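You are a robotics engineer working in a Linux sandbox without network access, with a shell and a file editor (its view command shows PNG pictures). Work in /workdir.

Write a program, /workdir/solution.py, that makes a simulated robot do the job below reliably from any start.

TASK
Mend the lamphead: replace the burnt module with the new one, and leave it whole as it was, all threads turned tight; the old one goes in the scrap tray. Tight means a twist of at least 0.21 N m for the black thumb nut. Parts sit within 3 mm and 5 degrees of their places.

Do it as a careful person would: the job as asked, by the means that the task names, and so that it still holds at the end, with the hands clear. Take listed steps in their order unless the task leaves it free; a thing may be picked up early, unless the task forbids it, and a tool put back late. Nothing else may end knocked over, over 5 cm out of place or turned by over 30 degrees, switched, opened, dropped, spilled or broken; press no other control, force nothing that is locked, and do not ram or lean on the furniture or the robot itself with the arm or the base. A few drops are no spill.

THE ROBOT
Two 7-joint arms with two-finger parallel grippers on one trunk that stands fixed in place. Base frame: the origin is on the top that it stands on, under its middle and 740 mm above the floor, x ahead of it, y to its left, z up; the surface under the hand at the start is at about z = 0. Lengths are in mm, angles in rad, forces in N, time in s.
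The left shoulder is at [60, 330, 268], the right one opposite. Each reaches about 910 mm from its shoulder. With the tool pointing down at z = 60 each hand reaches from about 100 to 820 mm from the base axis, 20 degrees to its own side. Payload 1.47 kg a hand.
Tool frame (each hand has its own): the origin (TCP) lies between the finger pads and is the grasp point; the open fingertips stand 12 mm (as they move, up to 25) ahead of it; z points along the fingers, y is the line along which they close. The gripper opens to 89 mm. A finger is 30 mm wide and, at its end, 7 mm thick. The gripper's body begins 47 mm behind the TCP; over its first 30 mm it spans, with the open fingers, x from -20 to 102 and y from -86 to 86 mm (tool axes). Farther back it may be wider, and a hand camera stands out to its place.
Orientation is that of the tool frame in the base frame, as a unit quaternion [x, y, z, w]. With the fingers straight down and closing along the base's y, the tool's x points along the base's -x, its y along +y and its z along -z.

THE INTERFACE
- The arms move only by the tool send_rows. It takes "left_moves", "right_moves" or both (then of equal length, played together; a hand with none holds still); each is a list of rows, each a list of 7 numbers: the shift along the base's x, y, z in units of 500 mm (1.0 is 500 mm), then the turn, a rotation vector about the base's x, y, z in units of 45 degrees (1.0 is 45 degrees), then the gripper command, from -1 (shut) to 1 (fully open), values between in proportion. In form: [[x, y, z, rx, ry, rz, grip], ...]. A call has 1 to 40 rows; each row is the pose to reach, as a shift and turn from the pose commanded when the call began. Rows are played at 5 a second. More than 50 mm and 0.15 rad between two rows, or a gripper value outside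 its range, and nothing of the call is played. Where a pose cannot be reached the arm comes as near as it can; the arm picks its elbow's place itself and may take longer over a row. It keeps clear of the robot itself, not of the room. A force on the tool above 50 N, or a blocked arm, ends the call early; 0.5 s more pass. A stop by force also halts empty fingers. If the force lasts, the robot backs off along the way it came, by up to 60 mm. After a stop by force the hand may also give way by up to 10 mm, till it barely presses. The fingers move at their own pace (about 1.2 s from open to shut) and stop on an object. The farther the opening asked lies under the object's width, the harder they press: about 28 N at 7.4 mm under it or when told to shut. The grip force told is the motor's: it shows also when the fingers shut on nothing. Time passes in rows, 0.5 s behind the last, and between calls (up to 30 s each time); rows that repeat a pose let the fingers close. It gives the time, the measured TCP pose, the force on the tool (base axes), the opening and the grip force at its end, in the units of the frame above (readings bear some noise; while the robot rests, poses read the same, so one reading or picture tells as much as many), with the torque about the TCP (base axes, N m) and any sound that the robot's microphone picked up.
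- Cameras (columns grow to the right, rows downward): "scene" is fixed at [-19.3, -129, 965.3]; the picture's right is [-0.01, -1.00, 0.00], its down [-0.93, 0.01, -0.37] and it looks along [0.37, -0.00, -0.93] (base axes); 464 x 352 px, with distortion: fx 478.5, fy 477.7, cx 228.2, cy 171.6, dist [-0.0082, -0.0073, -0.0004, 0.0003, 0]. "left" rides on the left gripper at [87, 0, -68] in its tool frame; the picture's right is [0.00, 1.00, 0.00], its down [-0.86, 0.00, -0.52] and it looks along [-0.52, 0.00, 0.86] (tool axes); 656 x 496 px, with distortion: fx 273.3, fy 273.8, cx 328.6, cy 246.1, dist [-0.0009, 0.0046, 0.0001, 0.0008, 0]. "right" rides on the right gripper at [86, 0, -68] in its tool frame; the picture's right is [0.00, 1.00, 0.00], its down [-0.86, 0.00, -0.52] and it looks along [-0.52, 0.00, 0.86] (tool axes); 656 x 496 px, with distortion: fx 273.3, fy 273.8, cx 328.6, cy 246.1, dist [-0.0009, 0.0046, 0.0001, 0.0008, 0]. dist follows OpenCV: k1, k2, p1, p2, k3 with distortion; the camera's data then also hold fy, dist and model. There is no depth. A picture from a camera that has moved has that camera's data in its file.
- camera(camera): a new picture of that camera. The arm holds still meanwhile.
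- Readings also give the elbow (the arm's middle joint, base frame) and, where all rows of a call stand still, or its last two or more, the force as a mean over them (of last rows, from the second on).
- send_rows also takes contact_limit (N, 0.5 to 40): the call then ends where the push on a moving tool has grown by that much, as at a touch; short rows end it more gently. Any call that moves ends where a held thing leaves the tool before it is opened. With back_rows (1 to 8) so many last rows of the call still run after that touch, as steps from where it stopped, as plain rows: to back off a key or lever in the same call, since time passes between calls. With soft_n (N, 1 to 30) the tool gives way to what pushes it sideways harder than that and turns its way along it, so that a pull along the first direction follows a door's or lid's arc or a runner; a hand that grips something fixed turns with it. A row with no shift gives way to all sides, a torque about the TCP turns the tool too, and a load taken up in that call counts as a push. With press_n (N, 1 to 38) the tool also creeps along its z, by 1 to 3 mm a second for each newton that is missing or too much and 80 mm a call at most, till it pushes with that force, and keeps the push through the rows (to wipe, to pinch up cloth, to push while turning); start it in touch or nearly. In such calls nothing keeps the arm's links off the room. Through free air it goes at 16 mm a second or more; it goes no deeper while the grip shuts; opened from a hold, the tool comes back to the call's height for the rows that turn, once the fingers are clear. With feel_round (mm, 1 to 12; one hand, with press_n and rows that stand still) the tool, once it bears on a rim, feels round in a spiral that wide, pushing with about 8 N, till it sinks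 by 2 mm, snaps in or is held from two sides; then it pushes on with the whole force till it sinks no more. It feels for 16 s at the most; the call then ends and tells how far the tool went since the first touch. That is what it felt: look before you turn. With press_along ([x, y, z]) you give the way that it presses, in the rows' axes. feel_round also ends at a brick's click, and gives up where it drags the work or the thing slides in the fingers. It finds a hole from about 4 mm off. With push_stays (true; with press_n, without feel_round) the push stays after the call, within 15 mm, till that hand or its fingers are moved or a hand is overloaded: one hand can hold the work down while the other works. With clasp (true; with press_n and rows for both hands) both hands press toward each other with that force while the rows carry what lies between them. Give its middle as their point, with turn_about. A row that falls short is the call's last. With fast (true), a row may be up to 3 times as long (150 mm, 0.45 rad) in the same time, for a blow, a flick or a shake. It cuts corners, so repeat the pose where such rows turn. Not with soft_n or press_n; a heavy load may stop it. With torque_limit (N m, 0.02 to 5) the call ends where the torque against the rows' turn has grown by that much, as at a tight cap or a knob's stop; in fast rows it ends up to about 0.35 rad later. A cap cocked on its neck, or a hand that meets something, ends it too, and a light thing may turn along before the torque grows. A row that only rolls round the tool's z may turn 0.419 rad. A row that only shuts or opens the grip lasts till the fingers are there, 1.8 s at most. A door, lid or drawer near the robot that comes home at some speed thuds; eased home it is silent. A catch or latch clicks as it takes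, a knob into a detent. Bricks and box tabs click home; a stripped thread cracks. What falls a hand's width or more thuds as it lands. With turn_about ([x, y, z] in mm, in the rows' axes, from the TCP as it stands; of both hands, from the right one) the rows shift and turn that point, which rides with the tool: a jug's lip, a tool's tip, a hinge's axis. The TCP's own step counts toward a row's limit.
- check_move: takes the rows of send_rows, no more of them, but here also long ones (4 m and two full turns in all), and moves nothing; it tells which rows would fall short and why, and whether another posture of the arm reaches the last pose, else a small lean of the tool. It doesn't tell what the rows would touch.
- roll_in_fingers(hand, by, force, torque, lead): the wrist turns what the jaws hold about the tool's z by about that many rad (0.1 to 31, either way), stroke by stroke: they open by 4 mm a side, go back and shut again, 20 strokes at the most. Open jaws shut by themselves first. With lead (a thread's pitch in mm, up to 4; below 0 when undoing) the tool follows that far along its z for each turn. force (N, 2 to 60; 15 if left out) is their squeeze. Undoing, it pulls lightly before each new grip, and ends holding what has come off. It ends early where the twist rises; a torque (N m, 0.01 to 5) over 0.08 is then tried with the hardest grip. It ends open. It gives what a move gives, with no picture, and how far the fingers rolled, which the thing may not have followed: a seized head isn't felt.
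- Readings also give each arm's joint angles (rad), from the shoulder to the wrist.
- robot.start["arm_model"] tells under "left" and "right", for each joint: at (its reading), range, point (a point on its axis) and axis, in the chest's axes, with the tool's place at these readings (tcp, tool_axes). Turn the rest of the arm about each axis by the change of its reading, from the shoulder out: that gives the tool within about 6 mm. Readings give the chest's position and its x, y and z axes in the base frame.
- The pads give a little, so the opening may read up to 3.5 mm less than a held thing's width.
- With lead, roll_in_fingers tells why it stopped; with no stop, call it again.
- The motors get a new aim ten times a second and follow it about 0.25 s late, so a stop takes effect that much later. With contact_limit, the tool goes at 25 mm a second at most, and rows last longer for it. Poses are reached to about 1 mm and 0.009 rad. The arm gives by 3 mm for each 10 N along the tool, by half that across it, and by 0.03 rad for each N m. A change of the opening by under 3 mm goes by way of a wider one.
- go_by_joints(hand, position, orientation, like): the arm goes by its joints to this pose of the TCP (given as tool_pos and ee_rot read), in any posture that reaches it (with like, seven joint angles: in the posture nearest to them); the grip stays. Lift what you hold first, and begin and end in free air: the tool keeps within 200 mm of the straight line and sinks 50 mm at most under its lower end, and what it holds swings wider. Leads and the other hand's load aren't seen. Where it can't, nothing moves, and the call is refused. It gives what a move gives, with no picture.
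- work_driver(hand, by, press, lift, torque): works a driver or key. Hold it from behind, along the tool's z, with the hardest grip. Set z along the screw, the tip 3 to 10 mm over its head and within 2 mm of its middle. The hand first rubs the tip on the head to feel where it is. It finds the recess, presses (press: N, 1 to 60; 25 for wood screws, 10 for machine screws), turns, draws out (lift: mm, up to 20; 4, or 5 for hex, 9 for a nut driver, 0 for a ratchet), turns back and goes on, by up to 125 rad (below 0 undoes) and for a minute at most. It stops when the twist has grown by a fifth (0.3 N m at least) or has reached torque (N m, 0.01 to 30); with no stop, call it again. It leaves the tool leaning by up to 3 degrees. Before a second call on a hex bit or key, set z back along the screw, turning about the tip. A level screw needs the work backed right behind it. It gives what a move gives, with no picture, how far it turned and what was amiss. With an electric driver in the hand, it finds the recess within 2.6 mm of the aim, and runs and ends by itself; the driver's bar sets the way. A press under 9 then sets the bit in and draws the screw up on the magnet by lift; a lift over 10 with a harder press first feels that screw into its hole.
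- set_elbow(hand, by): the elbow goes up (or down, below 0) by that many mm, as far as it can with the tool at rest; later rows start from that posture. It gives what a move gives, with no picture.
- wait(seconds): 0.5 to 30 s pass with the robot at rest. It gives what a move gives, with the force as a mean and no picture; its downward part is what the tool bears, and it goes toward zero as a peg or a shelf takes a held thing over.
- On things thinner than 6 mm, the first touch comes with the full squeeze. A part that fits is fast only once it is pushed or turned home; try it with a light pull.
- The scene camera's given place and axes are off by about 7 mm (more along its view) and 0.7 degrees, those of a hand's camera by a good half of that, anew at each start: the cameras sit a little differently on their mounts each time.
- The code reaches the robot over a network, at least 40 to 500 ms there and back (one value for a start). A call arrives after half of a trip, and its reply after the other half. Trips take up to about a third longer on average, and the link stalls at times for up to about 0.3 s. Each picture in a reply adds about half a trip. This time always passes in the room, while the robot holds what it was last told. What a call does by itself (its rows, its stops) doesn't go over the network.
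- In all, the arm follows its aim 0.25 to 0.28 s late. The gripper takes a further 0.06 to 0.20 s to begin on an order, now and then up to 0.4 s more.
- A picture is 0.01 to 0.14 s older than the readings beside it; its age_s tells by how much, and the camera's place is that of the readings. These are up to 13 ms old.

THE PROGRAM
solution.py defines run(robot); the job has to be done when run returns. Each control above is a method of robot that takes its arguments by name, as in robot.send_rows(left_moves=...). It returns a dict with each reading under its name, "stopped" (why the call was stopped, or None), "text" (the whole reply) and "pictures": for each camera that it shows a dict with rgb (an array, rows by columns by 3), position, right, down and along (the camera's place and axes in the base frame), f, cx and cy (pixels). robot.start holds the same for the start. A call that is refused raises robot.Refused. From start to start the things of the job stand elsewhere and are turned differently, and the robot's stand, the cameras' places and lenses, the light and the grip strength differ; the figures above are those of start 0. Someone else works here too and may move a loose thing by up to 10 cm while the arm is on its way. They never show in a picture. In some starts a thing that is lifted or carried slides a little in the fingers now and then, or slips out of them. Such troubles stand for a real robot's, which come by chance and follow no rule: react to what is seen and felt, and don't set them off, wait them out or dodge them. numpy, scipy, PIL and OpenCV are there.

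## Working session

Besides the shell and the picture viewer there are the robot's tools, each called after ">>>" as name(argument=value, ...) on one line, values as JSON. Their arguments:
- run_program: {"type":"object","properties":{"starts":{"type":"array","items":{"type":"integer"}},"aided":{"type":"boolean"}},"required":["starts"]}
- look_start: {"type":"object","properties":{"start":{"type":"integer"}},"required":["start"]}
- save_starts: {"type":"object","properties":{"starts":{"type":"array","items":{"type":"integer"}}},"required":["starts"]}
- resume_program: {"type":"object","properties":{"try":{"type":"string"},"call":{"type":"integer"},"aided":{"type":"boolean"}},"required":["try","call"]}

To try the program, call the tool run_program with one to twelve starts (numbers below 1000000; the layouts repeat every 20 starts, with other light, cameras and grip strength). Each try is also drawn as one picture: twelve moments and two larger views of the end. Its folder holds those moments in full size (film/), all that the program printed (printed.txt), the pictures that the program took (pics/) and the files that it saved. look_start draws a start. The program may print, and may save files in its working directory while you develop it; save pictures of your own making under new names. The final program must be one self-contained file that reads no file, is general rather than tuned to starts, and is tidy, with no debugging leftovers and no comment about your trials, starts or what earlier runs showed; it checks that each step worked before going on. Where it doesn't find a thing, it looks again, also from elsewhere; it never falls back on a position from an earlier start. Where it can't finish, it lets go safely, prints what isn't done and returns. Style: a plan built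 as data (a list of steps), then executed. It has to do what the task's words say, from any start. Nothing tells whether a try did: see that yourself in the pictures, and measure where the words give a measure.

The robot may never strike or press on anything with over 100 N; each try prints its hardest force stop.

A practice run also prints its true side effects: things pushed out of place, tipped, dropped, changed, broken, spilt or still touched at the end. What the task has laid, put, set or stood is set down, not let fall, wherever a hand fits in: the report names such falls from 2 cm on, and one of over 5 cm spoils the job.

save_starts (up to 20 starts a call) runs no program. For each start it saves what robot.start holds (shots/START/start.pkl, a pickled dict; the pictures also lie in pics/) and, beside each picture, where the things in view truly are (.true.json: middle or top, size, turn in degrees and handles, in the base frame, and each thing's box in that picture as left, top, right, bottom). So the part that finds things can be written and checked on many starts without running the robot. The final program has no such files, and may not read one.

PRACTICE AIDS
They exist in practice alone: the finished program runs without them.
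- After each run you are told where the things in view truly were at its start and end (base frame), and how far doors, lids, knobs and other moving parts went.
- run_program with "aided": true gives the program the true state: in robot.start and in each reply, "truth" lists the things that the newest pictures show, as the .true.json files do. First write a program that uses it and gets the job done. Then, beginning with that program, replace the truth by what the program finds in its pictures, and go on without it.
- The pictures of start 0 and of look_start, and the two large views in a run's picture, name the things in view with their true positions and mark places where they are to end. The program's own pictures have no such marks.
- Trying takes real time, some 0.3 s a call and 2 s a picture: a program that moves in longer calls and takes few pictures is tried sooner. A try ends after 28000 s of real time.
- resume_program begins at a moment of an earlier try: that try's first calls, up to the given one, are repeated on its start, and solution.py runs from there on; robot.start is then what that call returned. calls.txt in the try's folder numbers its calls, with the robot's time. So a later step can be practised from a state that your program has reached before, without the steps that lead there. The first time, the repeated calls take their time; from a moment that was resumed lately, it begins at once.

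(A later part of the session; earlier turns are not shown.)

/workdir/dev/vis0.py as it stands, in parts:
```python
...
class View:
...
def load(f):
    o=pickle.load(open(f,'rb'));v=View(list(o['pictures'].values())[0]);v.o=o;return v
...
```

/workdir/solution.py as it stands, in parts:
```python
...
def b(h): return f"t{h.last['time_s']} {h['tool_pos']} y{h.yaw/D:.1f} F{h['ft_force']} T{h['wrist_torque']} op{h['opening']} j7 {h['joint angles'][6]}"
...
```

```bash
cd /workdir/runs/011_start0; head -14 printed.txt | cut -c1-300; tail -1 calls.txt
```

```text
grasp t1103.8 [191.2, 59.7, 27.8] y-90.0 F[-0.7, -0.3, 0.3] T[-0.02, -0.02, 0.03] op30.0 j7 -0.157
t1110.3 [300.1, -120.2, 138.0] y-90.1 F[-0.1, -0.1, -0.8] T[-0.01, 0.04, 0.0] op30.0 j7 -0.925 {'name': 'black thumb nut', 'centre': [300.0, -120.0, 119.0], 'size': [30.0, 30.0, 18.0], 'yaw': -91.0, 'tilt': 0, 'foot_top_z': [110.0, 128.0]}
(1, 0) t1118.1 [300.8, -120.5, 130.2] y-89.8 F[-1.7, 0.4, 0.4] T[0.0, 0.03, -0.02] op30.0 j7 -0.923
(2, 0) t1125.9 [302.1, -119.9, 131.4] y-89.8 F[-1.0, -0.6, 0.4] T[-0.03, 0.02, 0.0] op30.0 j7 -0.923
(0, 1.5) t1131.3 [300.2, -117.3, 131.7] y-89.8 F[-0.6, 0.1, -0.6] T[0.03, 0.0, -0.01] op30.0 j7 -0.916
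(0, -2.5) t1136.0 [300.7, -123.0, 131.8] y-89.7 F[1.1, 0.4, 0.3] T[-0.03, 0.0, -0.04] op30.0 j7 -0.929
(0, 0) t1141.1 [300.0, -120.0, 125.3] y-89.8 F[-0.5, -0.2, 0.3] T[-0.01, 0.05, -0.02] op30.0 j7 -0.922
{'name': 'black thumb nut', 'centre': [300.0, -120.0, 106.0], 'size': [30.0, 30.0, 18.0], 'yaw': -91.0, 'tilt': 0, 'foot_top_z': [97.0, 115.0]}
t1206.0 [299.7, -120.1, 121.5] y19.7 F[-0.3, 0.5, -0.3] T[0.0, 0.01, -0.05] op44.8 j7 3.06 ['fingers rolled: 20.071', 'strokes: 7']
   [300.0, -120.0, 102.0] -161.0 0
t1268.1 [300.0, -119.8, 119.0] y19.3 F[0.5, -0.1, 0.2] T[0.02, 0.0, -0.01] op44.8 j7 3.06 ['fingers rolled: 15.708', 'strokes: 6']
   [300.0, -120.0, 99.0] 19.0 0
t1292.5 [299.7, -120.2, 118.1] y138.9 F[-0.1, -0.8, -1.3] T[0.01, -0.01, 0.01] op44.8 j7 1.213 ['fingers rolled: 2.007', 'strokes: 3', 'stopped: the twist at the wrist rose to the torque asked for']
   [300.0, -120.0, 99.0] -86.0 0
576 1505.0 s camera
```

```bash
cd /workdir; cat > dev/col.py <<'E'
import sys;sys.path.insert(0,'dev')
from vis0 import *
def lc(rgb):
    l=np.log(cv2.GaussianBlur(rgb,(0,0),1.0)+6);return l[...,0]-l[...,2],l[...,0]-2*l[...,1]+l[...,2],l.mean(-1)
out=[]
for s in range(20):
    d=pickle.load(open(f'shots/{s}/start.pkl','rb'));line=f'{s:2d} '
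    for c in ['scene','left','right']:
        v=View(d['pictures'][c]);a,b,L=lc(v.rgb)
        m=(a>.2)&(a<.75)&(abs(b)<.2)&(L>3.8)
        a0,b0,L0=np.median(a[m]),np.median(b[m]),np.median(L[m])
        line+=f'| {c[0]} a{a0:.2f}±{1.5*np.median(abs(a[m]-a0)):.3f} b{b0:+.2f}±{1.5*np.median(abs(b[m]-b0)):.3f} L{np.exp(L0):.0f} '
        if c!='scene': line+=f'w{np.median(a[480:,250:400]):+.2f},{np.median(b[480:,250:400]):+.2f} '
    print(line)
ims=[]
for f in ['runs/007_start0/lens8.pkl','runs/007_start0/lens9.pkl','runs/010_start0/lens2.pkl']:
    v=load(f);a,b,L=lc(v.rgb);m=(a>.2)&(a<.75)&(abs(b)<.2)&(L>3.8);a0,b0=np.median(a[m]),np.median(b[m])
    ims.append(np.vstack([np.clip(128+(a0-a)*600,0,255),np.clip(128+(b0-b)*1200,0,255)]))
cv2.imwrite('dev/m.png',cv2.resize(np.hstack(ims).astype(np.uint8),None,fx=.75,fy=.75,interpolation=cv2.INTER_AREA))
E
python3 dev/col.py
```

```text
 0 | s a0.45±0.014 b-0.05±0.010 L87 | l a0.43±0.012 b-0.05±0.009 L131 w+0.13,-0.04 | r a0.41±0.014 b-0.06±0.009 L112 w+0.06,-0.01 
 1 | s a0.39±0.015 b-0.05±0.012 L84 | l a0.43±0.014 b-0.05±0.013 L98 w+0.07,-0.02 | r a0.43±0.014 b-0.05±0.012 L103 w+0.07,-0.01 
 2 | s a0.31±0.011 b-0.02±0.009 L104 | l a0.30±0.011 b-0.02±0.009 L115 w-0.05,+0.01 | r a0.33±0.013 b-0.03±0.012 L84 w-0.01,+0.00 
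 3 | s a0.35±0.010 b-0.05±0.009 L96 | l a0.38±0.014 b-0.06±0.010 L112 w+0.05,-0.02 | r a0.32±0.017 b-0.04±0.009 L124 w-0.02,-0.00 
 4 | s a0.37±0.012 b+0.01±0.011 L79 | l a0.37±0.018 b-0.02±0.010 L130 w+0.13,+0.03 | r a0.35±0.014 b+0.00±0.010 L132 w-0.00,+0.04 
 5 | s a0.34±0.012 b-0.00±0.010 L89 | l a0.36±0.012 b+0.00±0.009 L110 w+0.06,+0.01 | r a0.39±0.012 b+0.02±0.008 L122 w+0.08,+0.03 
 6 | s a0.38±0.015 b-0.07±0.010 L110 | l a0.43±0.016 b-0.03±0.010 L116 w+0.13,-0.02 | r a0.36±0.014 b-0.05±0.008 L117 w+0.01,-0.00 
 7 | s a0.45±0.016 b-0.03±0.011 L104 | l a0.43±0.013 b-0.03±0.011 L108 w+0.06,+0.01 | r a0.48±0.016 b-0.02±0.011 L130 w+0.12,+0.02 
 8 | s a0.38±0.013 b-0.05±0.011 L92 | l a0.43±0.012 b-0.05±0.009 L118 w+0.08,-0.01 | r a0.40±0.016 b-0.05±0.009 L125 w+0.10,-0.04 
 9 | s a0.38±0.013 b-0.05±0.009 L106 | l a0.32±0.013 b-0.05±0.009 L124 w+0.08,-0.02 | r a0.47±0.014 b-0.02±0.011 L118 w+0.15,+0.01 
10 | s a0.36±0.014 b-0.07±0.010 L104 | l a0.41±0.017 b-0.06±0.010 L118 w+0.16,-0.00 | r a0.42±0.023 b-0.06±0.010 L109 w+0.08,-0.01 
11 | s a0.39±0.016 b+0.01±0.011 L107 | l a0.39±0.022 b-0.02±0.012 L88 w+0.08,-0.01 | r a0.29±0.018 b-0.03±0.011 L114 w-0.05,+0.01 
12 | s a0.36±0.012 b-0.08±0.009 L94 | l a0.43±0.016 b-0.08±0.010 L127 w+0.09,-0.03 | r a0.36±0.014 b-0.07±0.009 L125 w+0.02,-0.03 
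13 | s a0.42±0.013 b-0.03±0.010 L90 | l a0.35±0.015 b-0.07±0.010 L135 w+0.01,-0.02 | r a0.30±0.014 b-0.09±0.008 L132 w-0.00,-0.07 
14 | s a0.31±0.012 b-0.03±0.010 L80 | l a0.34±0.012 b-0.04±0.008 L119 w-0.00,-0.00 | r a0.28±0.011 b-0.05±0.009 L118 w-0.07,-0.01 
15 | s a0.35±0.012 b+0.01±0.007 L135 | l a0.40±0.015 b-0.05±0.009 L122 w+0.05,-0.01 | r a0.35±0.014 b-0.06±0.009 L109 w+0.05,-0.04 
16 | s a0.32±0.011 b-0.00±0.008 L101 | l a0.33±0.017 b-0.01±0.010 L125 w+0.06,+0.03 | r a0.25±0.017 b-0.03±0.009 L123 w-0.01,-0.00 
17 | s a0.36±0.012 b-0.04±0.009 L103 | l a0.36±0.017 b-0.06±0.010 L113 w+0.06,-0.04 | r a0.36±0.012 b-0.04±0.009 L121 w+0.01,+0.01 
18 | s a0.35±0.011 b-0.00±0.009 L102 | l a0.39±0.011 b-0.03±0.010 L99 w+0.13,-0.00 | r a0.36±0.012 b-0.03±0.010 L107 w+0.02,+0.01 
19 | s a0.43±0.012 b-0.04±0.010 L104 | l a0.36±0.018 b-0.07±0.012 L110 w+0.01,-0.03 | r a0.41±0.014 b-0.05±0.009 L119 w+0.17,-0.03 
```

View /workdir/dev/m.png

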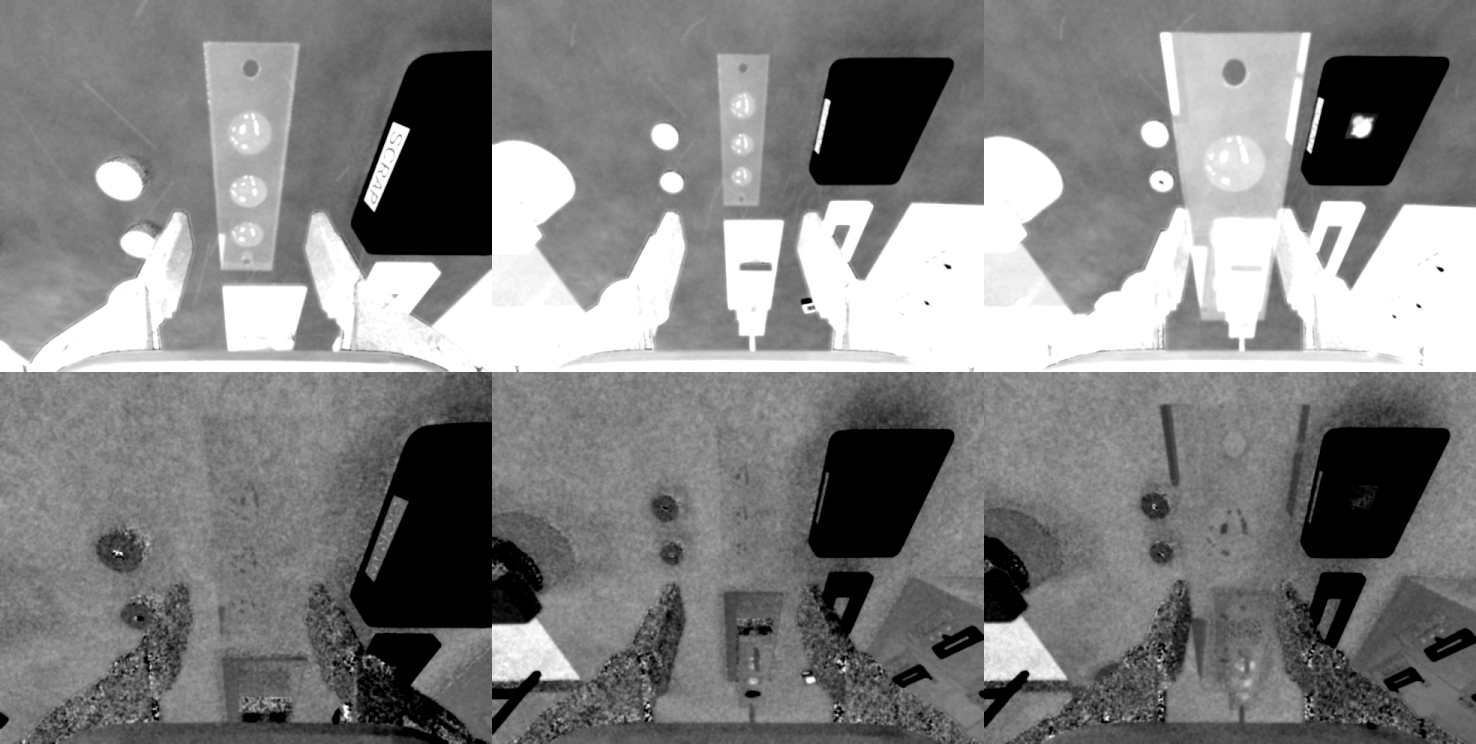

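```bash
cd /workdir; ls; ls dev runs; cat dev/lib1.py; cat dev/vis0.py
```

```text
dev
pics
runs
shots
solution.py
start0
dev:
cal0.py
col.py
kin.py
lib0.py
lib1.py
m.png
m2.png
meas.py
mont.py
scenes0.png
scenes1.png
summ.py
vis0.py

runs:
002_start0
003_start0
004_start0
005_start0
006_start0
007_start0
008_start0
009_start0
010_start0
011_start0
import numpy as np, pickle, cv2, time
from scipy.spatial.transform import Rotation as Rot
DOWN=np.diag([-1.,1.,-1.])
def rz(a): return Rot.from_euler('z',a).as_matrix()
def wrap(a): return (a+np.pi)%(2*np.pi)-np.pi
D=np.pi/180
def G(w): return float(np.clip(w/44.5-1,-1,1))
QUIET=[False]
class Short(Exception): pass
class H:
    def __init__(s,robot,name,g=None):
        s.r=robot;s.n=name;s.last=robot.start
        s.g=g if g is not None else (1. if s.last[name+'_opening']>86 else G(s.last[name+'_opening']))
        s.sh=np.array([60,330 if name=='left' else -330.])
    def __getitem__(s,k): return s.last[s.n+'_'+k]
    @property
    def p(s): return np.array(s['tool_pos'],float)
    @property
    def R(s): return Rot.from_quat(s['ee_rot']).as_matrix()
    @property
    def yaw(s):
        M=s.R@DOWN; return np.arctan2(M[1,0]-M[0,1],M[0,0]+M[1,1])
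    def az(s,p): return np.arctan2(p[1]-s.sh[1],p[0]-s.sh[0])
    def turn_to(s,p,yaw):
        j=s['joint angles'][6]*(1 if s.n=='right' else -1)
        w0=j+wrap(s.az(s.p)-s.yaw+np.pi-j);w1=wrap(s.az(p)-yaw+np.pi)
        return wrap(s.az(p)-s.az(s.p))-(w1-w0)
    def rep(s,tag=''):
        if QUIET[0]: return
        M=s.R@DOWN
        print(f"{tag} t{s.last['time_s']} p{s['tool_pos']} yaw {s.yaw/D:.2f} tilt {M[0,2]:.3f} {M[1,2]:.3f} F{s['ft_force']} T{s['wrist_torque']} op {s['opening']} {s['grip_force']} j{np.round(s['joint angles'],2).tolist()}",('STOP '+s.last['stopped'][:90]) if s.last['stopped'] else '')
    def rows(s,p,yaw,g,step,hold,gain=1,tilt=(0,0)):
        turn=s.turn_to(p,yaw)
        if abs(wrap(yaw-s.yaw))<0.2 and abs(turn)>3 and abs(s['joint angles'][6])<2.9: turn=wrap(yaw-s.yaw)
        d=(p-s.p)*gain
        R1=Rot.from_rotvec([tilt[0],tilt[1],0]).as_matrix()@rz(yaw)@DOWN
        rest=Rot.from_matrix(R1@(rz(turn)@s.R).T).as_rotvec()
        n=max(1,int(np.ceil(max(np.linalg.norm(d)/step,(abs(turn)+np.linalg.norm(rest))/0.14))))
        out=[]
        for i in range(1,n+1+hold):
            f=min(i,n)/n
            out.append((d*f,Rot.from_rotvec(rest*f*gain)*Rot.from_rotvec([0,0,turn*f*gain])))
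        return out
    def go(s,p=None,yaw=None,g=None,step=45,hold=1,tag='',gain=1,quiet=False,tilt=(0,0),**kw):
        p=s.p if p is None else np.array(p,float);yaw=s.yaw if yaw is None else yaw;g=s.g if g is None else g
        pts=s.rows(p,yaw,g,step,hold,gain,tilt)
        d0=np.zeros(3);r0=Rot.identity()
        for k in range(0,len(pts),20):
            part=pts[k:k+20]
            rows=[list((d-d0)/500)+list((r*r0.inv()).as_rotvec()/(np.pi/4))+[g] for d,r in part]
            d0,r0=part[-1]
            s.last=s.r.send_rows(**{s.n+'_moves':rows},**kw);s.g=g
            if s.last['stopped']: break
        if not quiet or s.last['stopped']: s.rep(tag)
        if not s.last['stopped'] and (np.linalg.norm(s.p-p)>7 or abs(wrap(s.yaw-yaw))>0.06):
            print(s.last['text']);raise Short(p)
        return s.last
    def fine(s,p,yaw=None,n=5,tol=0.4,**kw):
        yaw=s.yaw if yaw is None else yaw;p=np.array(p,float)
        s.go(p,yaw,quiet=True,**kw);i=0
        for i in range(n):
            if np.linalg.norm((s.p-p)[:2])<tol and abs(wrap(s.yaw-yaw))<0.003: break
            s.go(p,yaw,quiet=True,gain=0.8)
        s.rep('fine%d'%i)
    def grip(s,g,hold=2):
        s.last=s.r.send_rows(**{s.n+'_moves':[[0]*6+[g]]*hold});s.g=g;s.rep('grip')
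    def down(s,dz,lim=3,step=3,**kw):
        n=int(np.ceil(abs(dz)/step))
        rows=[[0,0,-dz*i/n/500,0,0,0,s.g] for i in range(1,n+1)]
        s.last=s.r.send_rows(**{s.n+'_moves':rows},contact_limit=lim,**kw);s.rep('down')
        return s.last['stopped']
    def call(s,f,**kw):
        s.last=getattr(s.r,f)(**kw);s.rep(f)
        print('     ',[l for l in s.last['text'].split('\n') if not l.startswith(('left_','right_','chest','time_s','stops so'))]);return s.last
    def pic(s,name,cam=None):
        cam=cam or s.n
        o=s.r.camera(camera=cam)
        o['reading']={k:v for k,v in s.last.items() if k not in ('pictures',)}
        pickle.dump(o,open(f'{name}.pkl','wb'))
        return o
def truth(o,names=None):
    for t in o['truth']:
        if 'centre' in t and (names is None or any(n in t['name'] for n in names)): print('   T',t['name'],t['centre'],t['yaw'],t['tilt'],t['foot_top_z'])
import numpy as np,cv2,pickle
from scipy.spatial.transform import Rotation as Rot
from scipy.optimize import least_squares
from scipy.ndimage import map_coordinates,gaussian_filter1d
def rz(a): return Rot.from_euler('z',a).as_matrix()
class View:
    def __init__(s,p):
        s.rgb=p['rgb'].astype(np.float32);s.t0=np.array(p['position'],float)
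        u,_,vt=np.linalg.svd(np.array([p['right'],p['down'],p['along']],float).T);s.R0=u@vt
        s.f=np.array([p['f'],p.get('fy',p['f'])]);s.c=np.array([p['cx'],p['cy']]);s.k=np.array(p.get('dist',[0]*5),float)
        s.set(np.zeros(9))
    def set(s,m):
        s.R=s.R0@Rot.from_rotvec(m[3:6]).as_matrix();s.t=s.t0+s.R0@m[:3];s.m=np.r_[m,np.zeros(9)][:9]
    def proj(s,P):
        c=(P-s.t)@s.R;x=c[...,0]/c[...,2];y=c[...,1]/c[...,2];r=x*x+y*y;k1,k2,p1,p2,k3=s.k
        g=1+r*(k1+r*(k2+r*k3))
        return np.stack([x*g+2*p1*x*y+p2*(r+2*x*x),y*g+p1*(r+2*y*y)+2*p2*x*y],-1)*s.f*(1+s.m[6])+s.c+s.m[7:9]
    def top(s,c,z,half,res):
        xs=np.arange(-half[0],half[0]+1e-6,res);ys=np.arange(-half[1],half[1]+1e-6,res)
        X,Y=np.meshgrid(xs,ys);uv=s.proj(np.stack([X+c[0],Y+c[1],X*0+z],-1)).astype(np.float32)
        return cv2.remap(s.rgb,uv[...,0],uv[...,1],cv2.INTER_CUBIC)
def load(f):
    o=pickle.load(open(f,'rb'));v=View(list(o['pictures'].values())[0]);v.o=o;return v
def rect(a,b,step=3,sign=1,gap=2):
    P=[];N=[]
    for x in np.linspace(-a+gap,a-gap,int(2*a/step)):
        for q in (-1,1): P.append([x,q*b]);N.append([0,q*sign])
    for y in np.linspace(-b+gap,b-gap,int(2*b/step)*2):
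        for q in (-1,1): P.append([q*a,y]);N.append([q*sign,0])
    return np.array(P,float),np.array(N,float)
def purple(rgb): return rgb[...,2]-rgb[...,1]
def search(img,uv,n,L,pol):
    s=np.arange(-L,L+.01,0.5)
    pts=uv[:,None]+s[None,:,None]*n[:,None]
    pr=map_coordinates(img,[pts[...,1],pts[...,0]],order=1,mode='nearest')
    g=gaussian_filter1d(pr,1.5,axis=1,order=1,mode='nearest')*pol*2
    i=np.clip(g.argmax(1),1,len(s)-2);r=np.arange(len(uv));a,b,c=g[r,i-1],g[r,i],g[r,i+1]
    d=s[i]+0.5*np.clip(0.5*(a-c)/np.minimum(a-2*b+c,-1e-6),-1,1)
    return d,b
```

```bash
cd /workdir; cat dev/cal0.py; cat dev/kin.py; cat dev/mont.py; cat solution.py | head -120; cat shots/0/pics/*scene*.true.json | head -80; ls shots/0 shots/0/pics
```

```text
import sys;sys.path.insert(0,'dev')
from vis0 import *
fs=['runs/002_start0/a%d.pkl'%i for i in [0,1,2,3,4,5,6,13]]+['runs/003_start0/b0.pkl','runs/005_start0/d0_0.pkl']
V=[load(f) for f in fs]
P,N=rect(96,28)
def world(x,v):
    R=rz(x[11]);Pm=P+N*x[13]*0
    Pw=np.c_[Pm,Pm[:,0]*0]@R.T+[x[9],x[10],0];Nw=np.c_[N,N[:,0]*0]@R.T
    Pw[:,2]=np.where(((v.t-Pw)*Nw).sum(1)>0,79,90)+x[12]
    return Pw,Nw
for free in [[0,1,2,3,4,5,9,10,11,13],[0,1,2,3,4,5,6,9,10,11,12,13]]:
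  for kind in ['bg','rb']:
    x=np.r_[np.zeros(9),300,-200,-np.pi/2,0,0]
    for L in [14,8,4,3,3]:
        obs=[]
        for v in V:
            v.set(x[:9]);Pw,Nw=world(x,v);uv=v.proj(Pw);T=np.cross([0,0,1],Nw);t=v.proj(Pw+T*.1)-uv;n=np.c_[t[:,1],-t[:,0]];n/=np.linalg.norm(n,axis=1)[:,None]
            n*=np.sign(((v.proj(Pw+Nw*.1)-uv)*n).sum(1))[:,None]
            d,st=search(purple(v.rgb) if kind=='bg' else v.rgb[...,2]-v.rgb[...,0]*.5-v.rgb[...,1]*.5,uv,n,L,-1)
            ok=(st>6)&(uv[:,0]>8)&(uv[:,0]<648)&(uv[:,1]>8)&(uv[:,1]<455)&(abs(d)<L-.6)
            obs.append((ok,uv+n*d[:,None],n))
        def res(y,split=False):
            z=x.copy();z[free]=y;r=[]
            for v,(ok,q,n) in zip(V,obs):
                v.set(z[:9]);Pw,_=world(z,v);r.append((((v.proj(Pw)-q)*n).sum(1)+z[13])[ok])
            return r if split else np.concatenate(r)
        s=least_squares(res,x[free],loss='cauchy',f_scale=max(.4,L/8),x_scale='jac');x[free]=s.x
    print(kind,x.round(4).tolist(),[round(float(np.median(abs(r))),2) for r in res(s.x,True)])
import pickle,numpy as np
from scipy.spatial.transform import Rotation as Rot
d=pickle.load(open('shots/0/start.pkl','rb'))
def fk(m,q):
    R=np.eye(3);t=np.zeros(3);pts=[]
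    for a,p,ax,qi in zip(m['at'],m['point'],m['axis'],q):
        p=np.array(p);ax=np.array(ax)/np.linalg.norm(ax)
        pts.append(R@p+t)
        Ri=Rot.from_rotvec(ax*(qi-a)).as_matrix()
        t=R@(p-Ri@p)+t;R=R@Ri
    return R@np.array(m['tcp'])+t,R@np.array(m['tool_axes']).T,np.array(pts)
if __name__=='__main__':
  for n in ['right','left']:
    m=d['arm_model'][n]
    for q in [[0,0,0,0,0,0,0],[0,0,0,np.pi/2,0,np.pi/2,0],[0,0,0,np.pi,0,0,0]]:
        p,R,pts=fk(m,q);print(n,q,p.round(1),R.round(2).tolist());print(pts.round(1).tolist())
  m=d['arm_model']['right']
  for q in [[-0.344, -0.798, 0.607, 2.918, 0.511, 0.988, 1.377],[2.271, -1.644, -1.26, 2.487, -1.36, 1.815, -1.625]]:
    print(fk(m,q)[0]+[0,0,268.1])
import sys,pickle,cv2,numpy as np
def load(f):
    if f.endswith('.png'): return cv2.imread(f)
    o=pickle.load(open(f,'rb'))
    p=list(o['pictures'].values())[0] if 'pictures' in o else o
    return p['rgb'][:,:,::-1].copy()
if __name__=='__main__':
    out=sys.argv[1];cols=int(sys.argv[2]);sc=float(sys.argv[3])
    ims=[]
    for f in sys.argv[4:]:
        crop=None
        if '@' in f: f,c=f.split('@');crop=list(map(int,c.split(',')))
        im=load(f)
        if crop: im=im[crop[1]:crop[3],crop[0]:crop[2]]
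        im=cv2.resize(im,None,fx=sc,fy=sc,interpolation=cv2.INTER_CUBIC if sc>=1 else cv2.INTER_AREA)
        cv2.putText(im,f.split('/')[-1][:-4],(3,14),0,0.5,(0,255,255),1);ims.append(im)
    h=max(i.shape[0] for i in ims);w=max(i.shape[1] for i in ims)
    ims=[np.pad(i,((0,h-i.shape[0]),(0,w-i.shape[1]),(0,0))) for i in ims]
    while len(ims)%cols: ims.append(ims[0]*0)
    cv2.imwrite(out,np.vstack([np.hstack(ims[i:i+cols]) for i in range(0,len(ims),cols)]))
import numpy as np, pickle, cv2, time
from scipy.spatial.transform import Rotation as Rot
DOWN=np.diag([-1.,1.,-1.])
def rz(a): return Rot.from_euler('z',a).as_matrix()
def wrap(a): return (a+np.pi)%(2*np.pi)-np.pi
D=np.pi/180
def G(w): return float(np.clip(w/44.5-1,-1,1))
QUIET=[False]
class Short(Exception): pass
class H:
    def __init__(s,robot,name,g=None):
        s.r=robot;s.n=name;s.last=robot.start
        s.g=g if g is not None else (1. if s.last[name+'_opening']>86 else G(s.last[name+'_opening']))
        s.sh=np.array([60,330 if name=='left' else -330.])
    def __getitem__(s,k): return s.last[s.n+'_'+k]
    @property
    def p(s): return np.array(s['tool_pos'],float)
    @property
    def R(s): return Rot.from_quat(s['ee_rot']).as_matrix()
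    @property
    def yaw(s):
        M=s.R@DOWN; return np.arctan2(M[1,0]-M[0,1],M[0,0]+M[1,1])
    def az(s,p): return np.arctan2(p[1]-s.sh[1],p[0]-s.sh[0])
    def turn_to(s,p,yaw):
        j=s['joint angles'][6]*(1 if s.n=='right' else -1)
        w0=j+wrap(s.az(s.p)-s.yaw+np.pi-j);w1=wrap(s.az(p)-yaw+np.pi)
        return wrap(s.az(p)-s.az(s.p))-(w1-w0)
    def rep(s,tag=''):
        if QUIET[0]: return
        M=s.R@DOWN
        print(f"{tag} t{s.last['time_s']} p{s['tool_pos']} yaw {s.yaw/D:.2f} tilt {M[0,2]:.3f} {M[1,2]:.3f} F{s['ft_force']} T{s['wrist_torque']} op {s['opening']} {s['grip_force']} j{np.round(s['joint angles'],2).tolist()}",('STOP '+s.last['stopped'][:90]) if s.last['stopped'] else '')
    def rows(s,p,yaw,g,step,hold,gain=1,tilt=(0,0)):
        turn=s.turn_to(p,yaw)
        if abs(wrap(yaw-s.yaw))<0.2 and abs(turn)>3 and abs(s['joint angles'][6])<2.9: turn=wrap(yaw-s.yaw)
        d=(p-s.p)*gain
        R1=Rot.from_rotvec([tilt[0],tilt[1],0]).as_matrix()@rz(yaw)@DOWN
        rest=Rot.from_matrix(R1@(rz(turn)@s.R).T).as_rotvec()
        n=max(1,int(np.ceil(max(np.linalg.norm(d)/step,(abs(turn)+np.linalg.norm(rest))/0.14))))
        out=[]
        for i in range(1,n+1+hold):
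            f=min(i,n)/n
            out.append((d*f,Rot.from_rotvec(rest*f*gain)*Rot.from_rotvec([0,0,turn*f*gain])))
        return out
    def go(s,p=None,yaw=None,g=None,step=45,hold=1,tag='',gain=1,quiet=False,tilt=(0,0),**kw):
        p=s.p if p is None else np.array(p,float);yaw=s.yaw if yaw is None else yaw;g=s.g if g is None else g
        pts=s.rows(p,yaw,g,step,hold,gain,tilt)
        d0=np.zeros(3);r0=Rot.identity()
        for k in range(0,len(pts),20):
            part=pts[k:k+20]
            rows=[list((d-d0)/500)+list((r*r0.inv()).as_rotvec()/(np.pi/4))+[g] for d,r in part]
            d0,r0=part[-1]
            s.last=s.r.send_rows(**{s.n+'_moves':rows},**kw);s.g=g
            if s.last['stopped']: break
        if not quiet or s.last['stopped']: s.rep(tag)
        if not s.last['stopped'] and (np.linalg.norm(s.p-p)>7 or abs(wrap(s.yaw-yaw))>0.06):
            print(s.last['text']);raise Short(p)
        return s.last
    def fine(s,p,yaw=None,n=5,tol=0.4,**kw):
        yaw=s.yaw if yaw is None else yaw;p=np.array(p,float)
        s.go(p,yaw,quiet=True,**kw);i=0
        for i in range(n):
            if np.linalg.norm((s.p-p)[:2])<tol and abs(wrap(s.yaw-yaw))<0.003: break
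            s.go(p,yaw,quiet=True,gain=0.8)
        s.rep('fine%d'%i)
    def grip(s,g,hold=2):
        s.last=s.r.send_rows(**{s.n+'_moves':[[0]*6+[g]]*hold});s.g=g;s.rep('grip')
    def down(s,dz,lim=3,step=3,**kw):
        n=int(np.ceil(abs(dz)/step))
        rows=[[0,0,-dz*i/n/500,0,0,0,s.g] for i in range(1,n+1)]
        s.last=s.r.send_rows(**{s.n+'_moves':rows},contact_limit=lim,**kw);s.rep('down')
        return s.last['stopped']
    def call(s,f,**kw):
        s.last=getattr(s.r,f)(**kw);s.rep(f)
        print('     ',[l for l in s.last['text'].split('\n') if not l.startswith(('left_','right_','chest','time_s','stops so'))]);return s.last
    def pic(s,name,cam=None):
        cam=cam or s.n
        o=s.r.camera(camera=cam)
        o['reading']={k:v for k,v in s.last.items() if k not in ('pictures',)}
        pickle.dump(o,open(f'{name}.pkl','wb'))
        return o
def truth(o,names=None):
    for t in o['truth']:
        if 'centre' in t and (names is None or any(n in t['name'] for n in names)): print('   T',t['name'],t['centre'],t['yaw'],t['tilt'],t['foot_top_z'])
def find(o,name,near=None):
    c=[t for t in o['truth'] if t['name']==name]
    if near is not None: c.sort(key=lambda t:np.linalg.norm(np.array(t['centre'][:2])-near))
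    return c[0]
def b(h): return f"t{h.last['time_s']} {h['tool_pos']} y{h.yaw/D:.1f} F{h['ft_force']} T{h['wrist_torque']} op{h['opening']} j7 {h['joint angles'][6]}"
def extra(h): return [l[:190] for l in h.last['text'].split('\n') if not l.startswith(('left_','right_','chest','time_s','stops so','right joints'))]
def run(robot):
    QUIET[0]=True
    h=H(robot,'right')
    Y=-90*D
    for k,(spot,sy) in enumerate([([192,60],-120),([189,-2],-280)]):
        h.go(spot+[175],Y,g=G(50))
        for i in range(4):
            h.go(spot+[70],Y);t=find(h.pic('nut%d_0_%d'%(k,i)),'black thumb nut',spot)
            if np.linalg.norm(np.array(t['centre'][:2])-spot)<2: break
            spot=t['centre'][:2]
        h.fine(spot+[45],Y);h.down(45-28);h.grip(-1,4);h.pic('nut%d_1'%k);print('grasp',b(h))
        h.go(spot+[175],Y);h.go([300,sy,175],Y);h.pic('nut%d_2'%k);h.fine([300,sy,138],Y);print(b(h),find(h.pic('nut%d_3'%k),'black thumb nut',[300,sy]))
        for off in [(1,0),(2,0),(0,1.5),(0,-2.5),(0,0)] if k==0 else [(0,0)]:
            h.fine([300+off[0],sy+off[1],135],Y,tol=0.3);h.down(14,lim=5,step=1.5);print(off,b(h))
            if off!=(0,0): h.down(-(135-h.p[2]),lim=15)
        print(find(h.pic('nut%d_4'%k),'black thumb nut',[300,sy]))
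        for i in range(6):
            h.last=robot.roll_in_fingers(hand='right',by=31,force=15,torque=[0.3,0.26][k],lead=1.25);print(b(h),extra(h))
            t=find(h.pic('nut%d_5'%k),'black thumb nut',[300,sy]);print('  ',t['centre'],t['yaw'],t['tilt'])
            if h.last['stopped']: break
        print({k:v for k,v in h.last.items() if not k.startswith(('left','right','text','truth','chest'))})
        h.g=G(h['opening'])
        h.last=robot.roll_in_fingers(hand='right',by=1,force=15,torque=[0.3,0.26][k],lead=1.25);print('again',b(h),extra(h))
        t=find(h.pic('nut%d_6'%k),'black thumb nut',[300,sy]);print('  ',t['centre'],t['yaw'],t['tilt'])
        h.g=G(h['opening'])
        h.down(-50,step=10,lim=10)
        h.go(yaw=Y);h.last=robot.set_elbow(hand='right',by=300)
    h.pic('end')
{"time_s": 0.0, "things": [{"name": "module", "centre": [300.0, -156.0, 51.0], "size": [32.0, 32.0, 12.0], "yaw": -90.0, "tilt": 0, "foot_top_z": [45.0, 57.0], "box": [235, 192, 249, 202]}, {"name": "module", "centre": [300.0, -200.0, 51.0], "size": [32.0, 32.0, 12.0], "yaw": -90.0, "tilt": 0, "foot_top_z": [45.0, 57.0], "box": [256, 192, 271, 201]}, {"name": "module", "centre": [430.0, -311.0, 6.0], "size": [32.0, 32.0, 12.0], "yaw": -161.0, "tilt": 0, "foot_top_z": [0.0, 12.0], "box": [301, 142, 320, 161]}, {"name": "reflector block", "centre": [300.0, -200.0, 64.0], "size": [184.0, 44.0, 12.0], "yaw": -90.0, "tilt": 0, "foot_top_z": [58.0, 70.0], "box": [218, 187, 310, 210]}, {"name": "lens plate", "centre": [300.0, -200.0, 77.0], "size": [184.0, 50.0, 14.0], "yaw": -90.0, "tilt": 0, "foot_top_z": [70.0, 84.0], "box": [233, 187, 296, 202]}, {"name": "lamp hood", "centre": [300.0, -200.0, 84.0], "size": [192.0, 56.0, 11.0], "yaw": -90.0, "tilt": 0, "foot_top_z": [79.0, 90.0],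 "box": [216, 180, 315, 209]}, {"name": "black thumb nut", "centre": [300.0, -120.0, 99.0], "size": [30.0, 30.0, 18.0], "yaw": -90.0, "tilt": 0, "foot_top_z": [90.0, 108.0], "box": [216, 183, 232, 200]}, {"name": "black thumb nut", "centre": [300.0, -280.0, 99.0], "size": [30.0, 30.0, 18.0], "yaw": -90.0, "tilt": 0, "foot_top_z": [90.0, 108.0], "box": [298, 183, 315, 199]}, {"name": "burnt module", "centre": [300.0, -244.0, 51.0], "size": [32.0, 32.0, 12.0], "yaw": -90.0, "tilt": 0, "foot_top_z": [45.0, 57.0], "box": [279, 192, 293, 201]}, {"name": "scrap", "top": [420.0, 70.0, 4.0], "size": [124.0, 94.0], "yaw": -90.0}, {"name": "scrap tray", "centre": [420.0, 70.0, 15.0], "size": [130.0, 100.0, 30.0], "yaw": -90.0, "tilt": 0, "foot_top_z": [0.0, 30.0], "box": [105, 132, 168, 178]}, {"name": "lamphead leaflet", "centre": [616.0, -259.0, 133.0], "size": [420.0, 193.0, 265.0], "yaw": -93.0, "tilt": 0, "foot_top_z": [0.0, 265.0], "box": [187, -11, 404, 119]}]}shots/0:
pics
start.pkl

shots/0/pics:
000_left.json
000_left.png
000_left.true.json
000_right.json
000_right.png
000_right.true.json
000_scene.json
000_scene.png
000_scene.true.json
```

View /workdir/dev/scenes0.png

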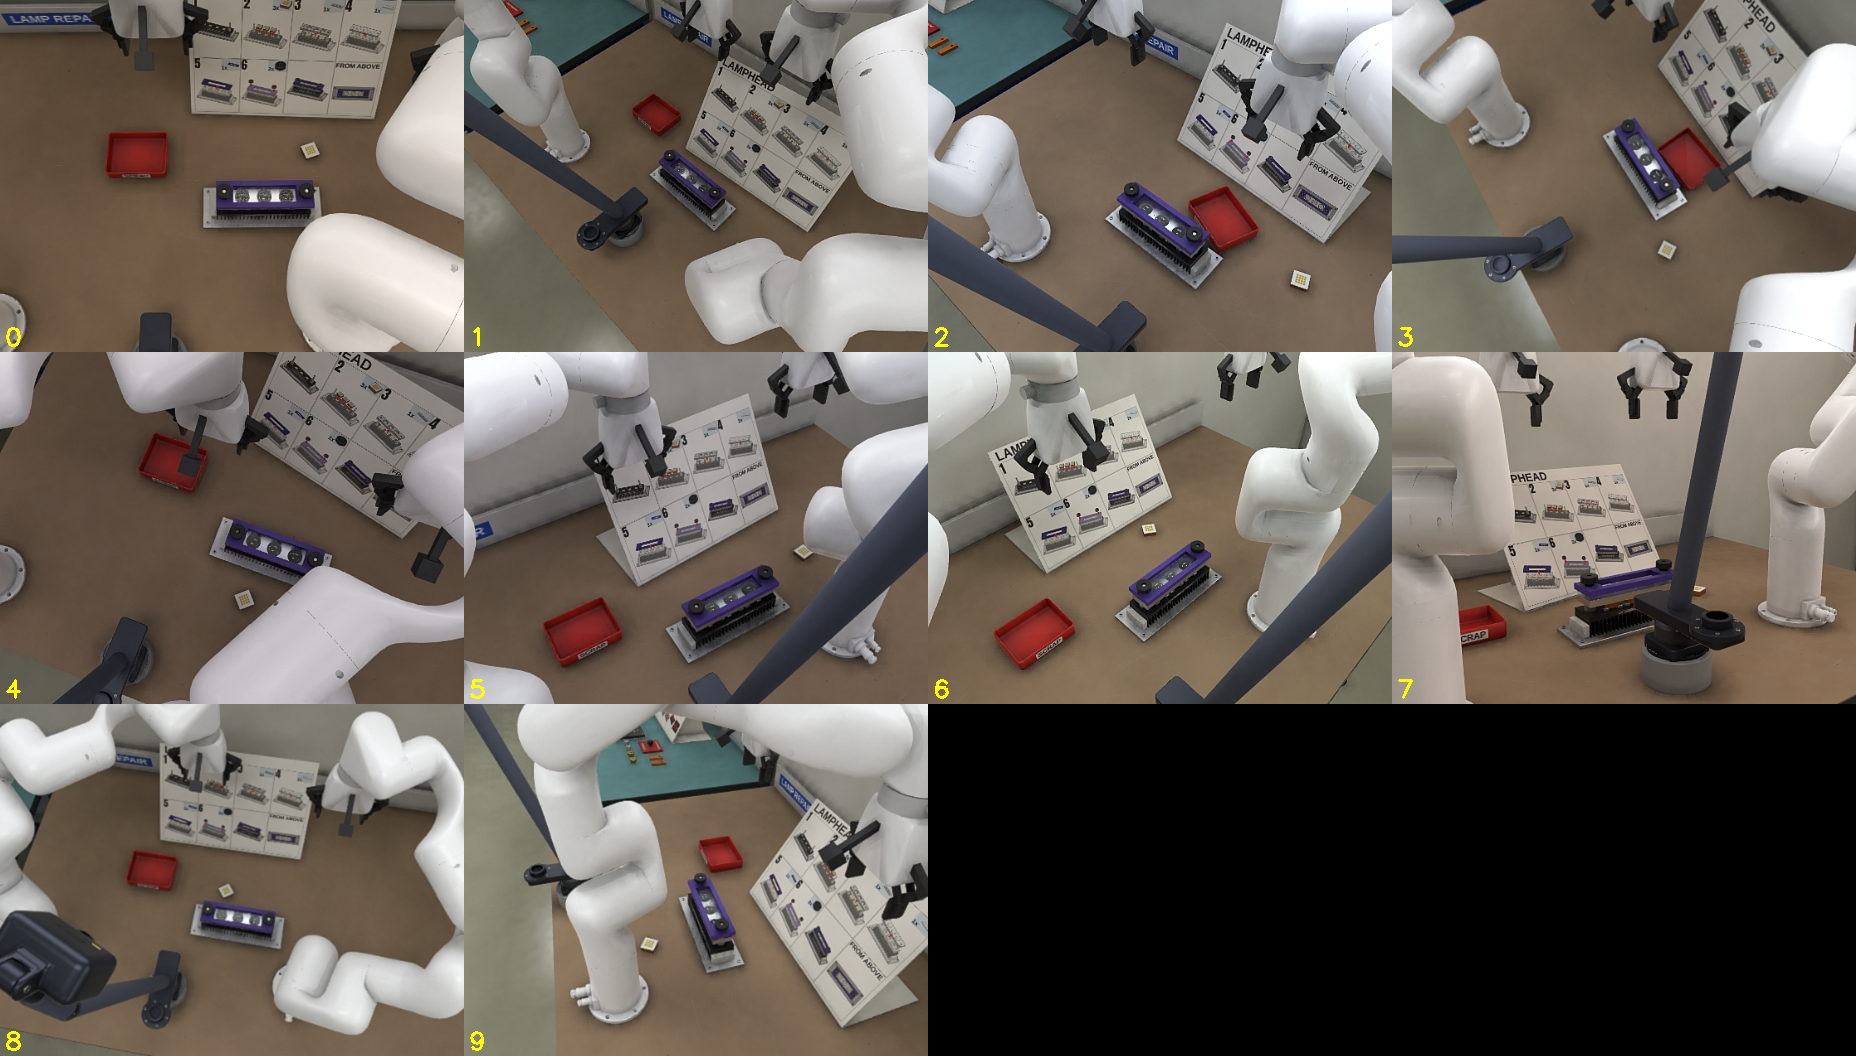

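```bash
cd /workdir; ls runs/007_start0 runs/009_start0 runs/010_start0 runs/011_start0 | tr '\n' ' '; python3 dev/mont.py dev/m.png 3 0.75 runs/002_start0/a0.pkl runs/002_start0/a3.pkl runs/007_start0/hood1.pkl runs/007_start0/hood3.pkl runs/007_start0/lens3.pkl runs/007_start0/refl3.pkl runs/007_start0/m0.pkl runs/007_start0/m3.pkl runs/007_start0/n1.pkl
```

```text
runs/007_start0: calls.txt film film.png hood0.pkl hood1.pkl hood2.pkl hood3.pkl hood4.pkl hood5.pkl hood6.pkl hood7.pkl hood8.pkl hood9.pkl lens0.pkl lens1.pkl lens2.pkl lens3.pkl lens4.pkl lens5.pkl lens6.pkl lens7.pkl lens8.pkl lens9.pkl m0.pkl m1.pkl m2.pkl m3.pkl m4.pkl m5.pkl m6.pkl m7.pkl m8.pkl n0.pkl n1.pkl n2.pkl n3.pkl pics printed.txt refl0.pkl refl1.pkl refl2.pkl refl3.pkl refl4.pkl refl5.pkl refl6.pkl refl7.pkl refl8.pkl refl9.pkl solution.py  runs/009_start0: calls.txt film film.png hood0.pkl hood1.pkl hood2.pkl hood3.pkl lens0.pkl lens1.pkl lens2.pkl lens3.pkl lens4.pkl lens5.pkl lens6.pkl nm0.pkl nm1.pkl nm2.pkl nm3.pkl nm4.pkl nm5.pkl nm6.pkl nm7.pkl pics printed.txt refl0.pkl refl1.pkl refl2.pkl refl3.pkl refl4.pkl refl5.pkl refl6.pkl solution.py  runs/010_start0: calls.txt end.pkl film film.png hood0_0.pkl hood1.pkl hood2.pkl hood3.pkl hood4_0.pkl hood4_1.pkl hood4_2.pkl hood6.pkl lens0_0.pkl lens1.pkl lens2.pkl lens3.pkl lens4_0.pkl lens4_1.pkl lens4_2.pkl lens6.pkl pics printed.txt refl0_0.pkl refl0_1.pkl refl0_2.pkl refl1.pkl refl2.pkl refl3.pkl refl4_0.pkl refl4_1.pkl refl4_2.pkl refl4_3.pkl refl4_4.pkl refl4_5.pkl refl4_6.pkl refl4_7.pkl refl6.pkl solution.py  runs/011_start0: calls.txt end.pkl film film.png nut0_0_0.pkl nut0_1.pkl nut0_2.pkl nut0_3.pkl nut0_4.pkl nut0_5.pkl nut0_6.pkl nut1_0_0.pkl nut1_1.pkl nut1_2.pkl nut1_3.pkl nut1_4.pkl nut1_5.pkl nut1_6.pkl pics printed.txt solution.py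 
```

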